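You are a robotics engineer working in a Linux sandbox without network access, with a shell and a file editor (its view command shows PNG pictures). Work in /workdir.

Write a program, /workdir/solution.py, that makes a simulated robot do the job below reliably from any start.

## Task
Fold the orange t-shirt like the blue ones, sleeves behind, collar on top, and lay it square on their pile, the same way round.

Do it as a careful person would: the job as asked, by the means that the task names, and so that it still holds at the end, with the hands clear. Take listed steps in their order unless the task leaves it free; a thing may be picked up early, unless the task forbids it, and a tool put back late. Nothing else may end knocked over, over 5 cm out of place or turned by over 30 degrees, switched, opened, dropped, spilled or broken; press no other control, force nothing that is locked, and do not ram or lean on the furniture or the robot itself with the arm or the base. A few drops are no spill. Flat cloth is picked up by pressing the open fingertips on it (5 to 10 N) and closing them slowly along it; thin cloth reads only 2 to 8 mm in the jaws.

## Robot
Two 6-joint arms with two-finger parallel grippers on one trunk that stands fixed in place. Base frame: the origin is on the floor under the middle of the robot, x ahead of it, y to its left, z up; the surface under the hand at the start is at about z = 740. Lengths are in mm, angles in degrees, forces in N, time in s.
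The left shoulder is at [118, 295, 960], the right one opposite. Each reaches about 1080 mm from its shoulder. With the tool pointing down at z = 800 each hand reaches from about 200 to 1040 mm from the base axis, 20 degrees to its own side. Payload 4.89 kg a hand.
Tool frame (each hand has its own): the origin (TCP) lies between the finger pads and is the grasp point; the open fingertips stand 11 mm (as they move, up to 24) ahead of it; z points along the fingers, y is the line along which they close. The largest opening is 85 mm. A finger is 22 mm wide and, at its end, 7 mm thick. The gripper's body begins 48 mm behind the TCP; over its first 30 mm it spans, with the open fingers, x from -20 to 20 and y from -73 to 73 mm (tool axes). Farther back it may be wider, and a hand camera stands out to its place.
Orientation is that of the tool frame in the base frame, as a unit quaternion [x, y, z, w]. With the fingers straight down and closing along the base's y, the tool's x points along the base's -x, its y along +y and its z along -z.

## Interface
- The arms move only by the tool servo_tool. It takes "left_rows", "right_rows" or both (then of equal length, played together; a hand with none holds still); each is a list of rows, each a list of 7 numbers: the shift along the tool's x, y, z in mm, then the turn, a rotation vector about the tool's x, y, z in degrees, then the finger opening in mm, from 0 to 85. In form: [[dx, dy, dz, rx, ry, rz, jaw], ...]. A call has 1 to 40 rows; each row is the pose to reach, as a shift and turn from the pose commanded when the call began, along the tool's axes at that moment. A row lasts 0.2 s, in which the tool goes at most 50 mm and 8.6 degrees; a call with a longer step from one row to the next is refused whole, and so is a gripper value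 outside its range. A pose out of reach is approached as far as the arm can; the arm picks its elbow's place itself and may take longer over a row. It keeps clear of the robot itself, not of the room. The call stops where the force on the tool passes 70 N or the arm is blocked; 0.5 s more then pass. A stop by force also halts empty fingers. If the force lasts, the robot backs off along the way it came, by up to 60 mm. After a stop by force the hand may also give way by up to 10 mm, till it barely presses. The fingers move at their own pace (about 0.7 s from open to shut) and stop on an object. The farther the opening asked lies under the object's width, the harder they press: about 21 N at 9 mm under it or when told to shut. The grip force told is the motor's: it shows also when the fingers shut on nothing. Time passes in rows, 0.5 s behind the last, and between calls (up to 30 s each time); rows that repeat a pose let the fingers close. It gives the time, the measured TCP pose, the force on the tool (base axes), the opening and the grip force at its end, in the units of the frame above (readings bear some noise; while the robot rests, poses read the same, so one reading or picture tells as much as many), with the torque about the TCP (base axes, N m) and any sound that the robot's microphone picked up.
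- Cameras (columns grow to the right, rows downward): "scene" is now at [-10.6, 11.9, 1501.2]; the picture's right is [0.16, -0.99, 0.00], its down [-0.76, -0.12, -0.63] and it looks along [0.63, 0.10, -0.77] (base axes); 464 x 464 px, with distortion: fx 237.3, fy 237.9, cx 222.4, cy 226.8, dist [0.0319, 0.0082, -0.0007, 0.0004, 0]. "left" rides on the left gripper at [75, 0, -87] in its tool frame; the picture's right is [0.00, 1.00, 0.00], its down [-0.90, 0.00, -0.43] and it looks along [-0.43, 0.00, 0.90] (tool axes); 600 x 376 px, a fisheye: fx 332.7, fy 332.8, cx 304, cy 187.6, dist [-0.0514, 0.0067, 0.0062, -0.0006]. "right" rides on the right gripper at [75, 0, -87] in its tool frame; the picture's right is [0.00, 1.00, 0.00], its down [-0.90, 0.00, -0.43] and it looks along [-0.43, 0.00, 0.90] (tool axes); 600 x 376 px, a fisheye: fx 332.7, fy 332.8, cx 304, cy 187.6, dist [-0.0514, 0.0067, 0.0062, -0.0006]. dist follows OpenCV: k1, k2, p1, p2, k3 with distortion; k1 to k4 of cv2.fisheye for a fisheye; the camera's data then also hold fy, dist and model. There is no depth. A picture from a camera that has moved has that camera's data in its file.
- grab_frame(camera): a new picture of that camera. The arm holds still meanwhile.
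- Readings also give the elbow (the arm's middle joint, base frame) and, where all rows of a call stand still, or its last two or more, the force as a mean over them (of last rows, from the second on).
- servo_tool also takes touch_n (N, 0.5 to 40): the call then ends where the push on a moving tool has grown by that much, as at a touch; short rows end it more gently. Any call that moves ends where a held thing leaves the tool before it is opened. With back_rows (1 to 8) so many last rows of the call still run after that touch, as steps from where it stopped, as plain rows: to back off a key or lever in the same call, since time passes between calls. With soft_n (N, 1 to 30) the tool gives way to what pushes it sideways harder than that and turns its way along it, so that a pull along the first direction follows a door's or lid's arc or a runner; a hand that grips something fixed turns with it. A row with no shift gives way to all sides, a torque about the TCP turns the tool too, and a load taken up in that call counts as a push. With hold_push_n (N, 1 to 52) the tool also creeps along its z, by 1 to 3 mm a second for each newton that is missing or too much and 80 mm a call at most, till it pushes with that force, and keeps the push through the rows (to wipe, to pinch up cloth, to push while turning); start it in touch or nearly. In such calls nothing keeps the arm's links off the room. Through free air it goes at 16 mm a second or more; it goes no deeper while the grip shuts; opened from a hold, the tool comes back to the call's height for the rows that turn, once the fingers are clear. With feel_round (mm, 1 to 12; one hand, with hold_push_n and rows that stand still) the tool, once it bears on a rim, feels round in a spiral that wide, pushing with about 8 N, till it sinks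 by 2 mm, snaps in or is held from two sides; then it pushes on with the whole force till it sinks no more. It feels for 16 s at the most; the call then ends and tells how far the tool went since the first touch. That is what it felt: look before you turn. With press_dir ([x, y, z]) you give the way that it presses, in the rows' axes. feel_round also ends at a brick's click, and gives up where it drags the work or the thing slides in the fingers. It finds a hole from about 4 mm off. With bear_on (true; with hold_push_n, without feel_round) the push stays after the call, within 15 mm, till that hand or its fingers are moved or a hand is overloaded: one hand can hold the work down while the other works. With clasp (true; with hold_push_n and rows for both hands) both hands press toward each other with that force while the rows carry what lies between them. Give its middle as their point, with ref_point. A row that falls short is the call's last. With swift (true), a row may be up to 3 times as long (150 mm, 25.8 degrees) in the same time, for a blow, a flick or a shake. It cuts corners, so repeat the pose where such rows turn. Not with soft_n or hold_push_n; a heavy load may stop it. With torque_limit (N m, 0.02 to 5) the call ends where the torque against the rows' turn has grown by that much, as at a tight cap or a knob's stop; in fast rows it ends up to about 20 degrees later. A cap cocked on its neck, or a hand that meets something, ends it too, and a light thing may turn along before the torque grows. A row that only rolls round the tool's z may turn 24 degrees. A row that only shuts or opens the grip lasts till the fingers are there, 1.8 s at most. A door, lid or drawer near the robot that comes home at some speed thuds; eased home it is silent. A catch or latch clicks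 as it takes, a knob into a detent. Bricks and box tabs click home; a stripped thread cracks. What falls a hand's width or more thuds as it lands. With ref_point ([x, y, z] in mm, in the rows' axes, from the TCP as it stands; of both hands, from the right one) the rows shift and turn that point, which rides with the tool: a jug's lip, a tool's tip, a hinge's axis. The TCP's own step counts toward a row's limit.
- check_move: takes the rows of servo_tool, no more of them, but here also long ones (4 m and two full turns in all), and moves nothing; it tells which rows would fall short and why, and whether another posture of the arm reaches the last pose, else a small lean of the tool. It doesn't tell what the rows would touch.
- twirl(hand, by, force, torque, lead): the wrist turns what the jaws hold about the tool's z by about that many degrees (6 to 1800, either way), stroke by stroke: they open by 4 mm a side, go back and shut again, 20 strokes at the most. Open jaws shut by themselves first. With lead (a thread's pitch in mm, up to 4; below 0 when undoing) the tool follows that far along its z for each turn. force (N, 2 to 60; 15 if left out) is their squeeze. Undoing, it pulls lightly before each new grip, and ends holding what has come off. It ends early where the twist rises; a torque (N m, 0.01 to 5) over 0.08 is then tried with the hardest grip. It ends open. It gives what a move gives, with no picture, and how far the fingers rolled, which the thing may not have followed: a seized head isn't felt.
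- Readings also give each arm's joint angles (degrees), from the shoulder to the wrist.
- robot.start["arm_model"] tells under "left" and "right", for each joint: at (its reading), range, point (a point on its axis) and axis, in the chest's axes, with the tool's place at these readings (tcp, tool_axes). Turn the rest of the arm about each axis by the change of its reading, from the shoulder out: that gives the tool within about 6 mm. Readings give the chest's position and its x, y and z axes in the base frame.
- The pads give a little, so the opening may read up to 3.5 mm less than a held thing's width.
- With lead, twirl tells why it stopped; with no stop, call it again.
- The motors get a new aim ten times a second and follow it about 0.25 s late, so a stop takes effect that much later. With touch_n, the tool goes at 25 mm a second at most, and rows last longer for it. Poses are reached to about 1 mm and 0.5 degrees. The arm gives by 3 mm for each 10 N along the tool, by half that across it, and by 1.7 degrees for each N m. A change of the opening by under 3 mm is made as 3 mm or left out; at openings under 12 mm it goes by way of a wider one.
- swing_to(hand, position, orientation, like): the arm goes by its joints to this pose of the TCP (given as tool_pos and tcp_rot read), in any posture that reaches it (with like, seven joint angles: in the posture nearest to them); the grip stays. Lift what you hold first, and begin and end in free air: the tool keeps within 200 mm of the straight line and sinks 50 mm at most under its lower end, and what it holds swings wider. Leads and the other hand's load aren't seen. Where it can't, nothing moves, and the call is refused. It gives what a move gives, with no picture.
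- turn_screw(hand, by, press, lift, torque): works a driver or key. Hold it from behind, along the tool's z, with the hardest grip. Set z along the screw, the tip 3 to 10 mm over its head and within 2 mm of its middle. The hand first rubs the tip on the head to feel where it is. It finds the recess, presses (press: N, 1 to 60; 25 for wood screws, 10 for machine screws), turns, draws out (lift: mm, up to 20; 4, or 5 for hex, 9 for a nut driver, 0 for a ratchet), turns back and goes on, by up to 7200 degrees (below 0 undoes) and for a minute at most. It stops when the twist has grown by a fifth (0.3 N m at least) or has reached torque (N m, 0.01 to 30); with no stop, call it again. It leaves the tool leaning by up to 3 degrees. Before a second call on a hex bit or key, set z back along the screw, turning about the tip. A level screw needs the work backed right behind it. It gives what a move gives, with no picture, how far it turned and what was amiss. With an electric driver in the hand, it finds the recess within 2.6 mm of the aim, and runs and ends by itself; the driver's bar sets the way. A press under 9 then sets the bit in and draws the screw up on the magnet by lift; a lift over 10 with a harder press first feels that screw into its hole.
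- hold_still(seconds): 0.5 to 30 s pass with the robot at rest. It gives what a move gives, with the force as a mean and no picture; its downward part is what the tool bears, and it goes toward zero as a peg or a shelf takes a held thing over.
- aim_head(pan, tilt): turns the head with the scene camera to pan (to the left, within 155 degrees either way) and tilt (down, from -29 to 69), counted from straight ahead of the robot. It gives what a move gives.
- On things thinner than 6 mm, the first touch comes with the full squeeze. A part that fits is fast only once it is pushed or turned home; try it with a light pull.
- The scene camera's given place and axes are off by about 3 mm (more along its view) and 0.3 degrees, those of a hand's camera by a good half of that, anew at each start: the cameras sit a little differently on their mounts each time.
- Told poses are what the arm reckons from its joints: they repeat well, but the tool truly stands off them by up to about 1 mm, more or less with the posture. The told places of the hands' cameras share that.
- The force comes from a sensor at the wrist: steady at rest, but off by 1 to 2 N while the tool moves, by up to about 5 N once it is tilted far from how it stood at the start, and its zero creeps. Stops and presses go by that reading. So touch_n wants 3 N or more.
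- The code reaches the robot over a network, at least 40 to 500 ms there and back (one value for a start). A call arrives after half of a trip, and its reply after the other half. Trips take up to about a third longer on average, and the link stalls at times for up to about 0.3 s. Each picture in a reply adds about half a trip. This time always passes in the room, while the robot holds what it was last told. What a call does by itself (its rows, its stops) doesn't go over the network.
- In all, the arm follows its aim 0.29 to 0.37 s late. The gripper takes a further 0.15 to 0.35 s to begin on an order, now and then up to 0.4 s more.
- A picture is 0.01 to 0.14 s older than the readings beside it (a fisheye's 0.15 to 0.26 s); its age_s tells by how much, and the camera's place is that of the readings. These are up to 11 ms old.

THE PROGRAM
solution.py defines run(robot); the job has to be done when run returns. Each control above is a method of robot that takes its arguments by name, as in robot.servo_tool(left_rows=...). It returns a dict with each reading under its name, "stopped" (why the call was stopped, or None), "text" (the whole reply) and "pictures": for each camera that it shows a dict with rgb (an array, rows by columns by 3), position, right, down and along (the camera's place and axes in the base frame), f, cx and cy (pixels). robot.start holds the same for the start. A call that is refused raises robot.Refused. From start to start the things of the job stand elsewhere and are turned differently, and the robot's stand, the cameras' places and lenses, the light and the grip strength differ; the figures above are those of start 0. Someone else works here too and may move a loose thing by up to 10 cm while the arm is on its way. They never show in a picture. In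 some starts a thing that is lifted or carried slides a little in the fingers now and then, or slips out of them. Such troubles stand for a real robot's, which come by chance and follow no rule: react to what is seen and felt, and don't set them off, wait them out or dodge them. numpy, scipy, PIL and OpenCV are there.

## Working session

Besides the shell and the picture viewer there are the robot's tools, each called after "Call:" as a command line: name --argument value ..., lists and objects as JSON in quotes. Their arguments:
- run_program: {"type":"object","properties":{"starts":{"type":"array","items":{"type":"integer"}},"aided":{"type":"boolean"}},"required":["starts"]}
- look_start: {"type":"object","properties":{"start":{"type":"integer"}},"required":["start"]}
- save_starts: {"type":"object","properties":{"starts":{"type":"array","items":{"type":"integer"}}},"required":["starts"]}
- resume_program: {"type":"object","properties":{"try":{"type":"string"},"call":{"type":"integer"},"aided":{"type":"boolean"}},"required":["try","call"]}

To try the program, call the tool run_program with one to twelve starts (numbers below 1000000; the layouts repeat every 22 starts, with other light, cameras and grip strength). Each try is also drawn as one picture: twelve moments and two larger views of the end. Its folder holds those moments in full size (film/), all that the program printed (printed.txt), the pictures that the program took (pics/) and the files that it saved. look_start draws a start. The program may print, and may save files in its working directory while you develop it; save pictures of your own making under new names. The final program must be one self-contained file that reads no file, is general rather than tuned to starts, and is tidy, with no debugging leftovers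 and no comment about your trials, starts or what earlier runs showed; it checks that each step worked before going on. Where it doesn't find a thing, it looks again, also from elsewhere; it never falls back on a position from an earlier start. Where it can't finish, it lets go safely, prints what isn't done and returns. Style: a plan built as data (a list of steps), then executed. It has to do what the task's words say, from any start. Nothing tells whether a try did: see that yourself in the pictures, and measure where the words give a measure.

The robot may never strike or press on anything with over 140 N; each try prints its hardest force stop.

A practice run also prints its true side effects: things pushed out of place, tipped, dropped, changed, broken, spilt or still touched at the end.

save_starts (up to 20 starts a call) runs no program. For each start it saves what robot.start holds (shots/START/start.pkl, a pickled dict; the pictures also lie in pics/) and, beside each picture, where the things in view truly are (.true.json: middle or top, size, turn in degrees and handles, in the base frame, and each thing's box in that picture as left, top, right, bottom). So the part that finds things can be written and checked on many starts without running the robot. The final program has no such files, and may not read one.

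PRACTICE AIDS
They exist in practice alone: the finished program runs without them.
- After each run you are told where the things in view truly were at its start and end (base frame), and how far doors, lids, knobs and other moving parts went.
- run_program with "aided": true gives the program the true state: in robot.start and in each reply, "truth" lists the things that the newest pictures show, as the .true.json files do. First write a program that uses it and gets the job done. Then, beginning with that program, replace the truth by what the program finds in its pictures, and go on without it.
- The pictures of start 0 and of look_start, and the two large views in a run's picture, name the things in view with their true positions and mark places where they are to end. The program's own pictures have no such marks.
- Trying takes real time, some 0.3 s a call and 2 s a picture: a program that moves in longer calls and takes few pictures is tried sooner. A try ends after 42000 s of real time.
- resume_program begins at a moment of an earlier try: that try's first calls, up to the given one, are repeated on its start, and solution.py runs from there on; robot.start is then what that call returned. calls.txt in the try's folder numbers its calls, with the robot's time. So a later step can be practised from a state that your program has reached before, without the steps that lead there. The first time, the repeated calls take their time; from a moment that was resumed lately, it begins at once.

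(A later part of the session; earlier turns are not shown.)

```bash
cd /workdir && ls && ls dev && wc -l dev/*.py && cat dev/v7.txt
```

```text
dev
pics
runs
shots
solution.py
start0
a_base.py
b_see.py
c_shirt.py
cam.py
d_move.py
dbg.py
dry.sh
dryall.sh
e1.py
e2.py
e3.py
e4.py
e5.py
e6.py
e_work.py
f_jobs.py
fake.py
g_plan.py
lib.py
m1.py
m2.py
mk.py
sheet.py
tables.pkl
v6.txt
v7.txt
xlib.py
zoom.py
   213 dev/a_base.py
   220 dev/b_see.py
    73 dev/c_shirt.py
    28 dev/cam.py
   184 dev/d_move.py
    75 dev/dbg.py
    18 dev/e1.py
    51 dev/e2.py
    38 dev/e3.py
   131 dev/e4.py
     7 dev/e5.py
   112 dev/e6.py
   170 dev/e_work.py
    85 dev/f_jobs.py
    86 dev/fake.py
   264 dev/g_plan.py
    14 dev/lib.py
    13 dev/m1.py
    13 dev/m2.py
     5 dev/mk.py
    11 dev/sheet.py
    52 dev/xlib.py
    20 dev/zoom.py
  1883 total
{s: dict(zip("at skew wide half over arch span bite tilt drag lean".split(), v)) for s, v in {
0:(150,24,0,"hem",0,.8,84,30,0,12,50), 22:(165,24,0,"hem",0,.8,84,22,0,12,50), 38:(180,24,0,"hem",0,.8,84,30,15,12,50), 19:(195,24,0,"top",4,.8,84,30,0,12,50),
7:(150,12,4,"hem",0,.6,90,26,15,0,50), 29:(165,12,4,"top",4,.5,84,22,15,0,50), 12:(180,12,4,"hem",0,.9,76,38,0,0,30), 21:(195,12,8,"top",4,.8,90,26,0,0,30),
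11:(165,0,4,"hem",0,.6,84,26,30,25,50), 1:(180,0,8,"hem",0,.8,90,18,0,12,30), 15:(150,-20,0,"hem",0,.8,84,26,0,-10,50), 16:(170,-20,4,"top",4,.6,84,30,0,25,50)}.items()}
```

```bash
cd /workdir && cat dev/a_base.py dev/b_see.py
```

```text
from collections import namedtuple
from contextlib import suppress
from functools import partial
from itertools import product

import cv2
import numpy as np
from scipy import ndimage, optimize
from scipy.spatial import cKDTree
from scipy.spatial.transform import Rotation

HANDS = ("left", "right")
OTHER = {"left": "right", "right": "left"}


class Setback(Exception):
    """A step did not work, but it can be tried again."""


class Spoilt(Setback):
    """The shirt has lost its shape and has to be opened out anew."""


def unit(v):
    v = np.asarray(v, float)
    return v / (np.linalg.norm(v, axis=-1, keepdims=True) + 1e-9)


def heading(v):
    return float(np.degrees(np.arctan2(v[1], v[0])))


def direction(degrees):
    return np.array([np.cos(np.radians(degrees)), np.sin(np.radians(degrees))])


def left_of(v):
    return np.array([-v[1], v[0]])


def wrap(degrees, period=360.0):
    return (degrees + period / 2) % period - period / 2


# ---------------------------------------------------------------- arms
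# A pose is [x, y, z, yaw, lean x, lean y, jaw]. Its place is that of the shut
# fingertips; the lean (degrees) is the way that the fingers point off the vertical.

TIP = 24.0
UPPER_ARM, FOREARM, WRIST_SIDE, WRIST_LINK, HAND_LENGTH = 425.0, 392.0, 134.0, 100.0, 242.0
FINGERS_DOWN = Rotation.from_quat([0, 1, 0, 0])


def pose(xy, z, yaw=0.0, lean=(0.0, 0.0), jaw=0.0):
    return np.array([xy[0], xy[1], z, yaw, lean[0], lean[1], jaw], float)


def changed(p, xy=None, z=None, yaw=None, lean=None, jaw=None):
    p = np.array(p, float)
    for where, value in ((slice(0, 2), xy), (2, z), (3, yaw), (slice(4, 6), lean), (6, jaw)):
        if value is not None:
            p[where] = value
    return p


def raised(p, by):
    return changed(p, z=p[2] + by)


def turn_of(p):
    p = np.asarray(p, float)
    zero = np.zeros_like(p[..., 3])
    lean = Rotation.from_rotvec(np.stack([p[..., 5], -p[..., 4], zero], -1), degrees=True)
    return lean * Rotation.from_rotvec(np.stack([zero, zero, p[..., 3]], -1), degrees=True) * FINGERS_DOWN


def tip_drop(p):
    """How far the lowest edge of the fingertips lies under the pose's place."""
    axes = turn_of(p).as_matrix()
    ahead = np.interp(p[6], [0, 15, 30, 45, 60, 85], [24.2, 24.5, 23.7, 22.0, 18.6, 11.0]) - TIP
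    return -ahead * axes[2, 2] + 11 * abs(axes[2, 0]) + (p[6] / 2 + 7) * abs(axes[2, 1])


class Arm:
    """The geometry of one arm, for planning."""

    def __init__(self, start, hand):
        self.side = 1.0 if hand == "left" else -1.0
        self.base = np.array(start["arm_model"][hand]["point"][0]) + start["chest position"]

    def solve(self, poses):
        """Spare reach (mm; under 0 is out of reach) and balls that cover the links, the fingertips last."""
        poses = np.atleast_2d(poses)
        axes = turn_of(poses).as_matrix()
        tx, ty, tz = axes[:, :, 0], axes[:, :, 1], axes[:, :, 2]
        tcp = poses[:, :3] - TIP * tz
        wrist = tcp - HAND_LENGTH * tz
        d = wrist - self.base
        radius = np.maximum(np.hypot(d[:, 0], d[:, 1]), WRIST_SIDE + 1)
        pan = np.arctan2(d[:, 1], d[:, 0]) + self.side * np.arcsin(WRIST_SIDE / radius)
        out = np.stack([np.cos(pan), np.sin(pan), 0 * pan], -1)
        across = np.stack([-np.sin(pan), np.cos(pan), 0 * pan], -1)
        link = np.cross(tz, across)
        bend = np.linalg.norm(link, axis=1)
        link /= bend[:, None] + 1e-9
        knuckle = wrist - WRIST_LINK * link
        u, v = ((knuckle - self.base) * out).sum(1), knuckle[:, 2] - self.base[2]
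        span = np.hypot(u, v)
        roll = np.degrees(np.arctan2((np.cross(link, tx) * tz).sum(1), -(link * tx).sum(1)))
        rough = poses[:, 3] - np.degrees(pan)
        roll = rough + wrap(roll - rough)
        spare = np.min([UPPER_ARM + FOREARM - 8 - span, span - 150, u - 60, (168 - abs(roll)) * 5, (bend - 0.4) * 500], 0)
        rise = np.arctan2(v, u) + np.arccos(np.clip((span**2 + UPPER_ARM**2 - FOREARM**2) / (2 * span * UPPER_ARM), -1, 1))
        elbow = self.base + UPPER_ARM * (out * np.cos(rise)[:, None] + np.outer(np.sin(rise), [0, 0, 1]))
        inward, spread = -self.side * across, poses[:, 6:] / 2 + 4
        chains = [(self.base + 138 * inward, elbow + 138 * inward, 6, 66),
                  (elbow, knuckle - 127 * inward, 8, 52),
                  (knuckle - 140 * inward, knuckle, 4, 48),
                  (knuckle - 20 * link, wrist, 4, 48),
                  (wrist - 20 * tz, tcp - 105 * tz, 5, 45),
                  (tcp - 87 * tz + 40 * tx, tcp - 87 * tz + 68 * tx, 2, 26),
                  (tcp - 62 * tz - 46 * ty, tcp - 62 * tz + 46 * ty, 4, 24),
                  (tcp - 28 * tz - ty * (spread + 12), tcp - 28 * tz + ty * (spread + 12), 2, 21),
                  (tcp - ty * spread, tcp + ty * spread, 2, 18)]
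        centres = np.stack([a + (b - a) * s for a, b, n, _ in chains for s in np.linspace(0, 1, n)], 1)
        return spare, centres, np.array([r for _, _, n, r in chains for _ in range(n)], float)

    def outward(self, poses):
        return unit(np.asarray(poses)[..., :2] - self.base[:2])

    def facing(self, poses):
        """About the heading of the arm at these poses."""
        x, y = (poses[:, :2] - self.base[:2]).T
        return np.degrees(np.arctan2(y, x) + self.side * np.arcsin(WRIST_SIDE / np.maximum(np.hypot(x, y), 200)))


class Hands:
    """Moves the hands through poses given in the base frame."""

    def __init__(self, robot):
        self.robot, self.reading = robot, robot.start
        self.arm = {h: Arm(robot.start, h) for h in HANDS}
        self.at, self.aim = {}, {}
        for h in HANDS:
            self.take_reading(h, 0.0, 0.0 if self.reading[h + "_gripper_force"] > 3 else min(self.width(h), 85.0))

    def measured(self, hand):
        return np.array(self.reading[hand + "_tool_pos"], float), Rotation.from_quat(self.reading[hand + "_tcp_rot"])

    def width(self, hand):
        return self.reading[hand + "_width"]

    def force(self, hand):
        return np.array(self.reading[hand + "_wrist_force"], float)

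    def take_reading(self, hand, near_yaw, jaw):
        tcp, turn = self.aim[hand] = self.measured(hand)
        z = turn.apply([0, 0, 1])
        p = pose(tcp + TIP * z, tcp[2] + TIP * z[2], 0, unit(z[:2]) * np.degrees(np.arccos(min(-z[2], 1))), jaw)
        yaw = -(turn_of(p).inv() * turn).as_rotvec(degrees=True)[2]
        self.at[hand] = changed(p, yaw=near_yaw + wrap(yaw - near_yaw))

    def rows_through(self, paths, pace):
        """The paths cut into rows of at most `pace` mm, the hands keeping step."""
        rows = {h: [self.at[h]] for h in paths}
        count = max(len(path) for path in paths.values())
        for i, step in enumerate(np.broadcast_to(pace, count)):
            legs = {h: (rows[h][-1], path[min(i, len(path) - 1)]) for h, path in paths.items()}
            turn_step = 22.0 if np.max(pace) > 45 else 7.5
            n = max(max(np.linalg.norm((b - a)[:3]) / step, np.linalg.norm((b - a)[3:6]) / turn_step) for a, b in legs.values())
            n = max(1, int(np.ceil(n - 1e-6)))
            while any(np.degrees((t[:-1].inv() * t[1:]).magnitude().max()) > 1.1 * turn_step
                      for t in (turn_of(np.linspace(a, b, n + 1)) for a, b in legs.values())):
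                n += 1
            for h, (a, b) in legs.items():
                rows[h] += list(np.linspace(a, b, n + 1)[1:])
        return {h: np.array(r[1:]) for h, r in rows.items()}

    def follow(self, paths, pace=45.0, **options):
        """Plays the paths; returns why the robot stopped short, or None."""
        rows = self.rows_through(paths, pace)
        if np.max(pace) > 45:
            options["swift"] = True
        for first in range(0, len(next(iter(rows.values()))), 40):
            part = {h: r[first:first + 40] for h, r in rows.items()}
            call = {}
            for h, r in part.items():
                turns = turn_of(r)
                tcps = r[:, :3] - TIP * turns.apply([0, 0, 1])
                back = self.aim[h][1].inv()
                call[h + "_rows"] = np.column_stack([back.apply(tcps - self.aim[h][0]), (back * turns).as_rotvec(degrees=True),
                                                     np.clip(r[:, 6], 0, 85)]).round(3).tolist()
            self.reading = self.robot.servo_tool(**call, **options)
            if not all([self.settle(h, r) for h, r in part.items()]):
                return self.reading["stopped"] or "a hand fell short of its pose"
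        return None

    def settle(self, hand, rows):
        """Keeps track of the commanded pose, from which the next rows count; tells whether it was reached."""
        tcp, turn = self.measured(hand)
        wanted_turn = turn_of(rows[-1])
        wanted = rows[-1, :3] - TIP * wanted_turn.apply([0, 0, 1])
        if self.reading["stopped"] or np.linalg.norm(tcp - wanted) > 15:
            nearest = rows[np.argmin(np.linalg.norm(rows[:, :3] - tcp - TIP * turn.apply([0, 0, 1]), axis=1)
                                     + np.degrees((turn_of(rows).inv() * turn).magnitude()))]
            self.take_reading(hand, nearest[3], nearest[6])
            return False
        trust = 0.6 if np.linalg.norm(self.force(hand)) < 2.5 else 0.0
        slip = Rotation.from_rotvec(trust * (wanted_turn.inv() * turn).as_rotvec())
        self.at[hand], self.aim[hand] = rows[-1].copy(), (wanted + trust * (tcp - wanted), wanted_turn * slip)
        return True


# ---------------------------------------------------------------- seeing
# Pictures are redrawn as maps: views from straight above onto a level plane.

CELL = 2.0
MAP_ORIGIN = np.array([1500.0, 1100.0])
MAP_SHAPE = (750, 1100)


def to_place(cells):
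    """Base-frame x, y of map cells given as (column, row)."""
    return MAP_ORIGIN - CELL * np.asarray(cells, float)[..., ::-1]


def to_cell(places):
    return ((MAP_ORIGIN - np.asarray(places, float)[..., :2]) / CELL)[..., ::-1]


MAP_PLACES = to_place(np.stack(np.meshgrid(np.arange(MAP_SHAPE[1]), np.arange(MAP_SHAPE[0])), -1)).astype(np.float32)


def value_at(image, places):
    cells = to_cell(places)
    return ndimage.map_coordinates(image.astype(np.float32, copy=False), np.stack([np.atleast_1d(cells[..., 1]), np.atleast_1d(cells[..., 0])]), order=1, mode="nearest")


def project(picture, points):
    """Pixels of base-frame points; points behind the camera fall outside the picture."""
    d = np.asarray(points) - np.asarray(picture["position"], np.float32)
    x, y, z = (d @ np.asarray(picture[axis], np.float32) for axis in ("right", "down", "along"))
    k = [float(c) for c in picture.get("dist", [])] + [0.0] * 5
    if picture.get("model") == "fisheye":
        r = np.hypot(x, y) + 1e-6
        t = np.arctan2(r, z)
        t2 = t * t
        scale = t * (1 + t2 * (k[0] + t2 * (k[1] + t2 * (k[2] + t2 * k[3])))) / r
        u, v = x * scale, y * scale
    else:
        a, b = np.clip(x / np.maximum(z, 1), -3, 3), np.clip(y / np.maximum(z, 1), -3, 3)
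        r2 = a * a + b * b
        scale = 1 + r2 * (k[0] + r2 * (k[1] + r2 * k[4]))
        u = a * scale + 2 * k[2] * a * b + k[3] * (r2 + 2 * a * a)
        v = b * scale + k[2] * (r2 + 2 * b * b) + 2 * k[3] * a * b
    pixels = np.stack([picture["cx"] + picture["f"] * u, picture["cy"] + picture.get("fy", picture["f"]) * v], -1)
    return np.where((z > 1)[..., None], pixels, -100).astype(np.float32)


def blobs(mask, least):
    """The connected parts of a mask of at least that many square mm, the largest first."""
    _, labels, stats, _ = cv2.connectedComponentsWithStats(mask.astype(np.uint8))
    order = 1 + np.argsort(-stats[1:, cv2.CC_STAT_AREA])
    return [labels == i for i in order if stats[i, cv2.CC_STAT_AREA] * CELL**2 >= least]


def disc(radius):
    n = int(round(radius / CELL))
    return cv2.getStructuringElement(cv2.MORPH_ELLIPSE, (2 * n + 1, 2 * n + 1))


def outline(mask):
    """The border of a mask, anticlockwise, as places 2 mm apart."""
    contours, _ = cv2.findContours(mask.astype(np.uint8), cv2.RETR_EXTERNAL, cv2.CHAIN_APPROX_NONE)
    ring = ndimage.gaussian_filter1d(to_place(max(contours, key=cv2.contourArea)[:, 0]), 1.5, axis=0, mode="wrap")
    return resample(np.vstack([ring, ring[:1]]), 2.0)


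def resample(line, step):
    run = np.r_[0, np.cumsum(np.linalg.norm(np.diff(line, axis=0), axis=1))]
    at = np.arange(0, run[-1], step)
    return np.column_stack([np.interp(at, run, column) for column in np.transpose(line)])


class Frame:
    """A place on the table with a direction, and the size of a rectangle about it."""

    def __init__(self, origin, ahead, size=(0.0, 0.0)):
        self.origin, self.ahead, self.size = np.array(origin, float), unit(ahead), np.array(size, float)
        self.left = left_of(self.ahead)
        self.axes = np.array([self.ahead, self.left])

    def local(self, places):
        return (np.asarray(places)[..., :2] - self.origin) @ self.axes.T

    def place(self, local):
        return self.origin + np.asarray(local, float) @ self.axes

    def depth(self, places):
        """How far places lie inside the rectangle."""
        return np.min(self.size / 2 - abs(self.local(places)), axis=-1)

    def corners(self):
        return self.place(self.size / 2 * [(1, 1), (1, -1), (-1, -1), (-1, 1)])

    def between(self, low, high):
        return Frame(self.place(np.add(low, high) / 2), self.ahead, np.subtract(high, low))


class View:
    """One picture as a map at the height z; `balls` are the parts of the robot that may hide it."""

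    def __init__(self, picture, z, balls=None):
        self.picture = picture
        points = np.dstack([MAP_PLACES, np.full(MAP_SHAPE, z, np.float32)])
        pixels = project(picture, points)
        rgb = np.ascontiguousarray(picture["rgb"]).astype(np.float32)
        plain = (np.ptp(rgb, axis=2) < 0.4 * rgb.max(2)) & (rgb.max(2) > 90) & (rgb.max(2) < 250)
        if plain.sum() > 500:
            rgb /= np.median(rgb[plain] / rgb[plain].mean(1, keepdims=True), 0)
        self.rgb = cv2.remap(rgb, pixels, None, cv2.INTER_LINEAR, borderMode=cv2.BORDER_REPLICATE)
        self.seen = cv2.remap(np.ones(rgb.shape[:2], np.uint8), pixels, None, cv2.INTER_NEAREST) > 0
        if balls is not None:
            self.seen &= ~self.hidden(points[2::5, 2::5] - picture["position"], balls[0] - picture["position"], balls[1])
        r, g, b = cv2.split(cv2.GaussianBlur(self.rgb, (0, 0), 0.7))
        self.grey = (r + g + b) / 3
        self.warmth = (r - b) / (r + b + 20)
        self.orange = self.seen & (self.warmth > 0.29) & (r > 1.2 * g)
        self.blue = self.seen & (self.warmth < -0.16) & (b > 1.2 * g)

    @staticmethod
    def hidden(rays, centres, radii):
        away = np.linalg.norm(centres, axis=1)
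        clear = away > radii + 25
        rays = rays / np.linalg.norm(rays, axis=2, keepdims=True)
        hit = (rays @ centres[clear].T > np.sqrt(away[clear] ** 2 - radii[clear] ** 2)).any(2)
        return cv2.resize(hit.astype(np.uint8), MAP_SHAPE[::-1], interpolation=cv2.INTER_NEAREST) > 0


def grown(mask, radius):
    return cv2.dilate(mask.astype(np.uint8), disc(radius)) > 0


def solid(mask, radius):
    """A mask with its gaps and holes filled."""
    return ndimage.binary_fill_holes(cv2.morphologyEx(mask.astype(np.uint8), cv2.MORPH_CLOSE, disc(radius)))


def garment(view, colour):
    """The patch of that colour which is most like a garment on a plain table, or None."""
    best, found = 0.0, None
    for patch in blobs(cv2.morphologyEx(colour.astype(np.uint8), cv2.MORPH_OPEN, disc(6)), 12000)[:12]:
        ring = grown(patch, 50) & ~grown(patch, 20) & view.seen
        score = np.mean(abs(view.warmth[ring]) < 0.1) * np.median(abs(view.warmth[patch])) if ring.any() else 0.0
        if score > max(best, 0.15):
            best, found = score, solid(patch, 20)
    return found


def find_table(view, garments):
    """The table's rectangle: on each side of the garments, the first long straight edge."""
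    usable = (~grown(~view.seen, 12) & ~grown(garments, 30)).astype(np.float32)
    shade = cv2.GaussianBlur(np.log(view.grey + 10), (0, 0), 2.0)
    slope = -np.dstack(np.gradient(shade)) * usable[..., None]
    middle = MAP_PLACES[garments].mean(0)
    near = (np.linalg.norm(MAP_PLACES - middle, axis=2) < 650) & (np.linalg.norm(slope, axis=2) > 0.006)
    places, slopes = MAP_PLACES[near] - middle, np.clip(slope[near], -0.05, 0.05)

    def sharpness(angle):
        return np.sum(np.bincount(((places @ direction(angle) + 700) / 6).astype(int), slopes @ direction(angle)) ** 2)

    frame = Frame(middle, direction(max(np.arange(-60, 60.1, 0.5), key=sharpness)))

    def edge(way, low, high):
        steps = np.arange(np.max((MAP_PLACES[garments] - middle) @ way), 1300.0, CELL)
        grid = middle + steps[:, None, None] * way + np.arange(low, high, 10.0)[:, None] * left_of(way)
        known = value_at(usable, grid) > 0.9
        change = abs(np.ma.median(np.ma.array(value_at(slope @ way, grid), mask=~known), axis=1).filled(0))
        change[known.sum(1) < 12] = 0
        hits = np.nonzero(change > 0.008)[0]
        if len(hits) == 0:
            return steps[np.nonzero(known.sum(1) >= 12)[0].max(initial=0)]
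        return steps[hits[0] + np.argmax(change[hits[0]:hits[0] + 8])]

    far, close = edge(frame.ahead, -500, 500), edge(-frame.ahead, -500, 500)
    left, right = edge(frame.left, 30 - far, close - 30), edge(-frame.left, 30 - close, far - 30)
    return frame.between((-close, -right), (far, left))


def fit_rectangle(border):
    """The rectangle along whose sides most of an outline runs."""
    centre, size, angle = cv2.minAreaRect(border.astype(np.float32))

    def frame(v):
        return Frame(v[:2], direction(v[2]), v[3:])

    guess = np.r_[centre, angle, np.array(size) - 10]
    return frame(optimize.least_squares(lambda v: frame(v).depth(border), guess, loss="soft_l1", f_scale=2.0).x)


def ink(view, mask):
    """Where the white print shows on a garment."""
    inner = ~grown(~mask, 14) & view.seen
    pale = cv2.GaussianBlur(view.rgb.min(2) / (view.rgb.max(2) + 10), (0, 0), 1.0)
    return inner & (pale > np.median(pale[inner]) + 0.15) & (view.grey > np.median(view.grey[inner])) if inner.any() else inner


def extent(frame, border):
    local = frame.local(border)
    return frame.between(*np.percentile(local, (3, 97), axis=0))


def folded_frame(view, mask):
    """The rectangle of a folded shirt, pointing to its collar: away from the print, which lies by the fold."""
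    border, printed = outline(mask), ink(view, mask)
    if printed.sum() * CELL**2 < 300:
        return None
    box = fit_rectangle(border)
    offset = MAP_PLACES[printed].mean(0) - box.origin
    return extent(Frame(box.origin, min((box.ahead, box.left, -box.ahead, -box.left), key=lambda way: way @ offset)), border)


def height_of(places, pictures, heights):
    """The height at which two pictures agree best about these places."""
    def likeness(z):
        points = np.column_stack([places, np.full(len(places), z)])
        a, b = (ndimage.map_coordinates(grey, project(p, points).T[::-1], order=1) for p, grey in zip(pictures, greys))
        return np.nan_to_num(np.corrcoef(a, b)[0, 1])

    greys = [cv2.GaussianBlur(np.mean(p["rgb"], axis=2), (0, 0), 1.2) for p in pictures]
    return max(heights, key=likeness)
```

```bash
cd /workdir && cat dev/c_shirt.py dev/d_move.py
```

```text
# ---------------------------------------------------------------- the shirt's shape
# The left half of a t-shirt's outline as (ahead, left), counted from the top of the collar.

NECK, COLLAR, SHOULDER, SEAM, UPPER_SLEEVE, SLEEVE_TIP, CUFF, ARMPIT, HEM = HALF_SHIRT = np.array(
    [(-10, 0), (0, 56), (-16, 75), (-47, 148), (-80, 205), (-130, 263), (-215, 207), (-206, 173), (-478, 171)], float)
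MIRROR = np.array([1.0, -1.0])
WHOLE_SHIRT = np.vstack([HALF_SHIRT, HALF_SHIRT[::-1] * MIRROR])


def match_stretch(border, stretch):
    """Where a stretch of the pattern best fits an outline: the misfit (mm) and the pattern's frame."""
    pattern, ring = resample(stretch, 6.0) @ [1, 1j], border @ [1, 1j]
    best = (np.inf, None)
    for pull in (0.9, 0.93, 0.96, 1.0, 1.04):
        runs = ring[(np.arange(len(ring))[:, None] + np.round(np.arange(len(pattern)) * 3 * pull).astype(int)) % len(ring)]
        a, b = pattern - pattern.mean(), runs - runs.mean(1, keepdims=True)
        turns = np.exp(1j * np.angle(b @ a.conj()))
        misfits = np.sqrt(np.mean(abs(b - turns[:, None] * a) ** 2, axis=1))
        i = np.argmin(misfits)
        if misfits[i] < best[0]:
            origin = runs[i].mean() - turns[i] * pattern.mean()
            best = (misfits[i], Frame((origin.real, origin.imag), (turns[i].real, turns[i].imag)))
    return best


def find_shoulder(border):
    """The collar with one spread shoulder and sleeve: misfit, the pattern's frame, and the side (1 is left)."""
    stretch = np.array([COLLAR * MIRROR, NECK, COLLAR, SHOULDER, SEAM, UPPER_SLEEVE, SLEEVE_TIP, 0.3 * SLEEVE_TIP + 0.7 * CUFF])
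    return min((match_stretch(border, stretch) + (1,), match_stretch(border, stretch[::-1] * MIRROR) + (-1,)), key=lambda m: m[0])


def top_edge(left):
    return np.array([np.interp(abs(left), HALF_SHIRT[:6, 1], HALF_SHIRT[:6, 0]), left])


def pattern(left=np.inf, right=np.inf, bottom=HEM[0]):
    """The outline of the shirt with its sides and its lower part folded in at these distances."""
    return np.clip(resample(WHOLE_SHIRT, 2.0), (bottom, -right), (0, left))


def fit_pattern(border, shape, ahead):
    """The frame that lays a shape over an outline, turned about as `ahead` tells."""
    shape, tree = resample(shape, 8.0), cKDTree(border)
    middle = shape.mean(0)

    def frame(v):
        about = Frame(border.mean(0) + v[:2], direction(heading(ahead) + v[2] / 4))
        return Frame(about.place(-middle), about.ahead)

    v = np.zeros(3)
    for reach in (30.0, 6.0):
        v = optimize.least_squares(lambda v: tree.query(frame(v).place(shape))[0], v, loss="cauchy", f_scale=reach).x
    return frame(v)


def crossing(frame, border, axis, at, sign):
    """The outermost place where the border crosses the line at which that coordinate of the frame is `at`."""
    local = frame.local(border)
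    return border[np.argmax(sign * local[:, 1 - axis] - 20 * np.maximum(abs(local[:, axis] - at) - 3, 0))]


def outermost(border, way):
    return border[np.argmax(border @ way)]


def nearest(border, place):
    return border[np.argmin(np.linalg.norm(border - place, axis=1))]


def filled(polygon):
    return cv2.fillPoly(np.zeros(MAP_SHAPE, np.uint8), [to_cell(polygon).round().astype(np.int32)], 1) > 0


# ---------------------------------------------------------------- moving safely

TABLE_Z = 740.0
END_ROOM, SHELF_DEPTH, SHELF_Z = 130.0, 230.0, 1380.0
FAST, HOVER = 110.0, 110.0
HOME = {"left": pose((300, 190), 1290, 0, (6, 0), 85), "right": pose((300, -230), 1290, 0, (6, 0), 85)}
ASIDE = {"left": pose((360, 340), 1140, jaw=85), "right": pose((360, -420), 1140, jaw=85)}

# Where the fingertips meet, the line along which they close, their opening, how far they
# point along that line, and by how many degrees the line may be off.
Pinch = namedtuple("Pinch", "place line jaw tilt play", defaults=(34.0, 0.0, 20.0))


def least_gaps(one, other):
    """Row by row, the least gap between two sets of balls."""
    (a, ra), (b, rb) = one, other
    squares = (a * a).sum(2)[:, :, None] + (b * b).sum(2)[:, None] - 2 * a @ b.transpose(0, 2, 1)
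    return (np.sqrt(np.maximum(squares, 0)) - ra[:, None] - rb).min((1, 2)) - 10


def leaving(p, jaw):
    """The poses by which a hand lets go and draws back."""
    opened = changed(p, jaw=jaw)
    back = opened.copy()
    back[:3] -= 45 * turn_of(p).apply([0, 0, 1])
    return [opened, back, raised(back, 80)]


def bridged(tracks, after):
    """Two tracks with poses put in after that index, so that the hands turn about each other without closing in."""
    a, b = (np.array([t[i] for t in tracks]) for i in (after, after + 1))
    spans = a[0, :2] - a[1, :2], b[0, :2] - b[1, :2]
    turn, between = wrap(heading(spans[1]) - heading(spans[0])), []
    for s in (1 / 3, 2 / 3):
        pair = a + s * (b - a)
        half = np.interp(s, (0, 1), np.linalg.norm(spans, axis=1)) / 2 * direction(heading(spans[0]) + s * turn)
        pair[:, :2] = pair[:, :2].mean(0) + [half, -half]
        between.append(pair)
    return [list(t[:after + 1]) + [pair[i] for pair in between] + list(t[after + 1:]) for i, t in enumerate(tracks)]


class Mover(Hands):
    """Makes only such moves as keep the arms within reach and clear of each other and the room."""

    def __init__(self, robot):
        super().__init__(robot)
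        self.table = self.pile = None
        self.pile_top = TABLE_Z

    def balls(self):
        solved = [self.arm[h].solve(self.at[h]) for h in HANDS]
        return np.vstack([s[1][0] for s in solved]), np.concatenate([s[2] for s in solved])

    def room_for(self, hand, rows, below=True):
        """Row by row, how much one arm has to spare; and its balls."""
        spare, centres, radii = self.arm[hand].solve(rows)
        z, gaps = centres[..., 2], []
        if self.table:
            to_back, to_end = np.moveaxis(self.table.size / 2 - self.table.local(centres), -1, 0)
            gaps += [to_back - radii, np.minimum(to_end, self.table.size[1] - to_end) + END_ROOM - radii,
                     np.maximum(to_back - SHELF_DEPTH, SHELF_Z - z) - radii]
        if below:
            gaps.append(3 * (z - TABLE_Z - radii)[:, :-4])
        if below and self.pile:
            gaps.append(3 * (np.maximum(-self.pile.depth(centres), z - self.pile_top + 10) - radii))
        return np.min([spare] + [g.min(1) for g in gaps], 0), centres, radii

    def leaning(self, hand, poses):
        """The poses, leant outward as little as will bring them within reach and the wrist off the walls."""
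        tries, index = np.unique(np.reshape(poses, (-1, 7)), axis=0, return_inverse=True)
        best, spare = tries.copy(), self.room_for(hand, tries, False)[0]
        for _ in range(28):
            short = np.nonzero((spare < 15) & (spare > -400) & (np.linalg.norm(tries[:, 4:6], axis=1) < 85))[0]
            if len(short) == 0:
                break
            tries[short, 4:6] += 4 * self.arm[hand].outward(tries[short])
            now = self.room_for(hand, tries[short], False)[0]
            better = now > spare[short]
            best[short[better]], spare[short[better]] = tries[short[better]], now[better]
        return best[index.ravel()].reshape(np.shape(poses))

    def margin(self, paths):
        """The least room along the paths; where the arms stand tight already, only getting tighter counts."""
        rows = self.rows_through(paths, 40.0)
        count = len(next(iter(rows.values())))
        left, right = (self.room_for(h, np.vstack([self.at[h], rows.get(h, [self.at[h]] * count)])) for h in HANDS)
        return min(m[1:].min() - min(m[0] - 3, 0) for m in (left[0], right[0], least_gaps(left[1:], right[1:])))

    def go(self, paths, pace=45.0):
        if self.margin(paths) < 0:
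            raise Setback("there is no room for a move")
        why = self.follow(paths, pace)
        if why:
            raise Setback(f"a move stopped short: {why}")

    def travel(self, goals):
        """Brings empty hands to their goals by the shortest of a few routes that is clear."""
        def routes(h):
            here, goal = self.at[h], goals[h]
            high, home = max(here[2], goal[2], TABLE_Z + 250), ASIDE[h]
            return [self.leaning(h, r + [goal]) for r in (
                [(2 * here + goal) / 3, (here + 2 * goal) / 3], [(here + goal) / 2, goal], [here, (here + goal) / 2],
                [goal, goal], [here, here], [changed(here, z=high), changed(goal, z=high)],
                [(2 * here + home) / 3, (2 * goal + home) / 3], [home, home])]

        options = [dict(zip(goals, choice)) for choice in product(*map(routes, goals))]
        options.sort(key=lambda paths: len(next(iter(self.rows_through(paths, FAST).values()))))
        options.insert(0, {h: [goal] for h, goal in goals.items()})
        for paths in options:
            if self.margin(paths) >= 0:
                return self.go(paths, FAST)
        raise Setback("there is no clear way for the hands")

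    def choose(self, options):
        """Of each hand's (cost, path) options, the cheapest set with room to spare: (cost, paths)."""
        known = {}
        for h in HANDS:
            costs, paths = zip(*options.get(h, [(0.0, [self.at[h]])]))
            paths = np.array(paths)
            if h in options:
                leant = self.leaning(h, paths)
                costs, paths = costs + 0.2 * np.linalg.norm(leant - paths, axis=2).max(1), leant
            fine = np.concatenate([paths, (paths[:, 1:] + paths[:, :-1]) / 2], 1)
            room, centres, radii = self.room_for(h, fine.reshape(-1, 7))
            room = room.reshape(len(paths), -1).min(1) if h in options else np.array([np.inf])
            fit = np.nonzero(room > 2)[0]
            known[h] = ((costs + np.maximum(0, 14 - room))[fit], paths[fit], centres.reshape(len(paths), -1, len(radii), 3)[fit], radii)
        (costs_l, paths_l, balls_l, radii_l), (costs_r, paths_r, balls_r, radii_r) = known["left"], known["right"]
        sums, best = costs_l[:, None] + costs_r, (np.inf, None)
        for i, j in (divmod(k, len(costs_r)) for k in np.argsort(sums, axis=None)[:12000]):
            if sums[i, j] >= best[0]:
                break
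            if least_gaps((balls_l[i, ::7], radii_l), (balls_r[j, ::7], radii_r)).min() > 4:
                gap = least_gaps((balls_l[i], radii_l), (balls_r[j], radii_r)).min()
                cost = sums[i, j] + max(0.0, 20 - gap)
                if gap > 4 and cost < best[0]:
                    best = (cost, {h: path for h, path in zip(HANDS, (paths_l[i], paths_r[j])) if h in options})
        return best

    def ways_to_pinch(self, hand, pinch):
        facing = heading(self.arm[hand].outward(pinch.place))
        for skew, flip, lean in product({0.0, pinch.play, -pinch.play}, (-90, 90), (0, 15, -15, 30, -30, 42, -42)):
            line = direction(heading(pinch.line) + skew)
            twist = wrap(heading(line) + flip - facing)
            p = pose(pinch.place + 6 * np.sign(lean) * left_of(line), TABLE_Z, facing + twist, lean * left_of(line) + pinch.tilt * line, pinch.jaw)
            yield 0.5 * abs(skew) + 0.012 * lean**2 + 0.1 * abs(lean) + 0.03 * abs(twist), raised(p, tip_drop(p) - 0.5)

    def ways_along(self, hand, start, track, other_track):
        """Ways to follow a track. Its yaws count from the hand's at the start; if it ends open, the hand leaves."""
        arm, path = self.arm[hand], np.array(track)
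        jaw, path[-1, 6] = path[-1, 6], 0.0
        wanted, facing = path[:, 3] + start[3], arm.facing(path)
        path[:, 3] = np.clip(wanted, facing - 160, facing + 160)
        outward = arm.outward(path)
        leans = [(0.0, 0.0), (5.0, 20 * outward), (12.0, 38 * outward)]
        if other_track is not None:
            inward = unit(np.array(other_track)[:, :2] - path[:, :2])
            leans += [(2.0, 15 * inward), (6.0, 30 * inward), (9.0, 20 * (inward + outward))]
        for (cost, lean), share in product(leans, (1.0, 0.5, 0.0) if path[:, 4:6].any() else (1.0,)):
            leant = path.copy()
            leant[:, 4:6] = share * leant[:, 4:6] + lean
            leant[0, 4:6] = 0.3 * leant[0, 4:6] + 0.7 * start[4:6]
            yield (cost + 0.3 * abs(wanted - path[:, 3]).max() + 24 * (1 - share),
                   np.vstack([leant] + (leaving(leant[-1], jaw) if jaw else [])))

    def plan_pinches(self, jobs):
        """For hands with a pinch and a track each: (cost, paths), each path beginning over and at its pinch."""
        options = {}
        for h, (pinch, track) in jobs.items():
            other_track = jobs[OTHER[h]][1] if OTHER[h] in jobs else None
            starts = [(0.0, self.at[h])] if pinch is None else list(self.ways_to_pinch(h, pinch))
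            room = self.room_for(h, np.array([p for _, p in starts]))[0]
            options[h] = [(cost + more, np.vstack([raised(p, HOVER if pinch else 0), p, path]))
                          for (cost, p), spare in zip(starts, room) if spare >= 15 or pinch is None
                          for more, path in self.ways_along(h, p, track, other_track)]
            if not options[h]:
                return np.inf, None
        return self.choose(options)

    def plan_pair(self, jobs):
        """The better way to share two jobs between the hands: (cost, paths)."""
        return min((self.plan_pinches(dict(zip(order, jobs))) for order in (HANDS, HANDS[::-1])), key=lambda plan: plan[0])
```

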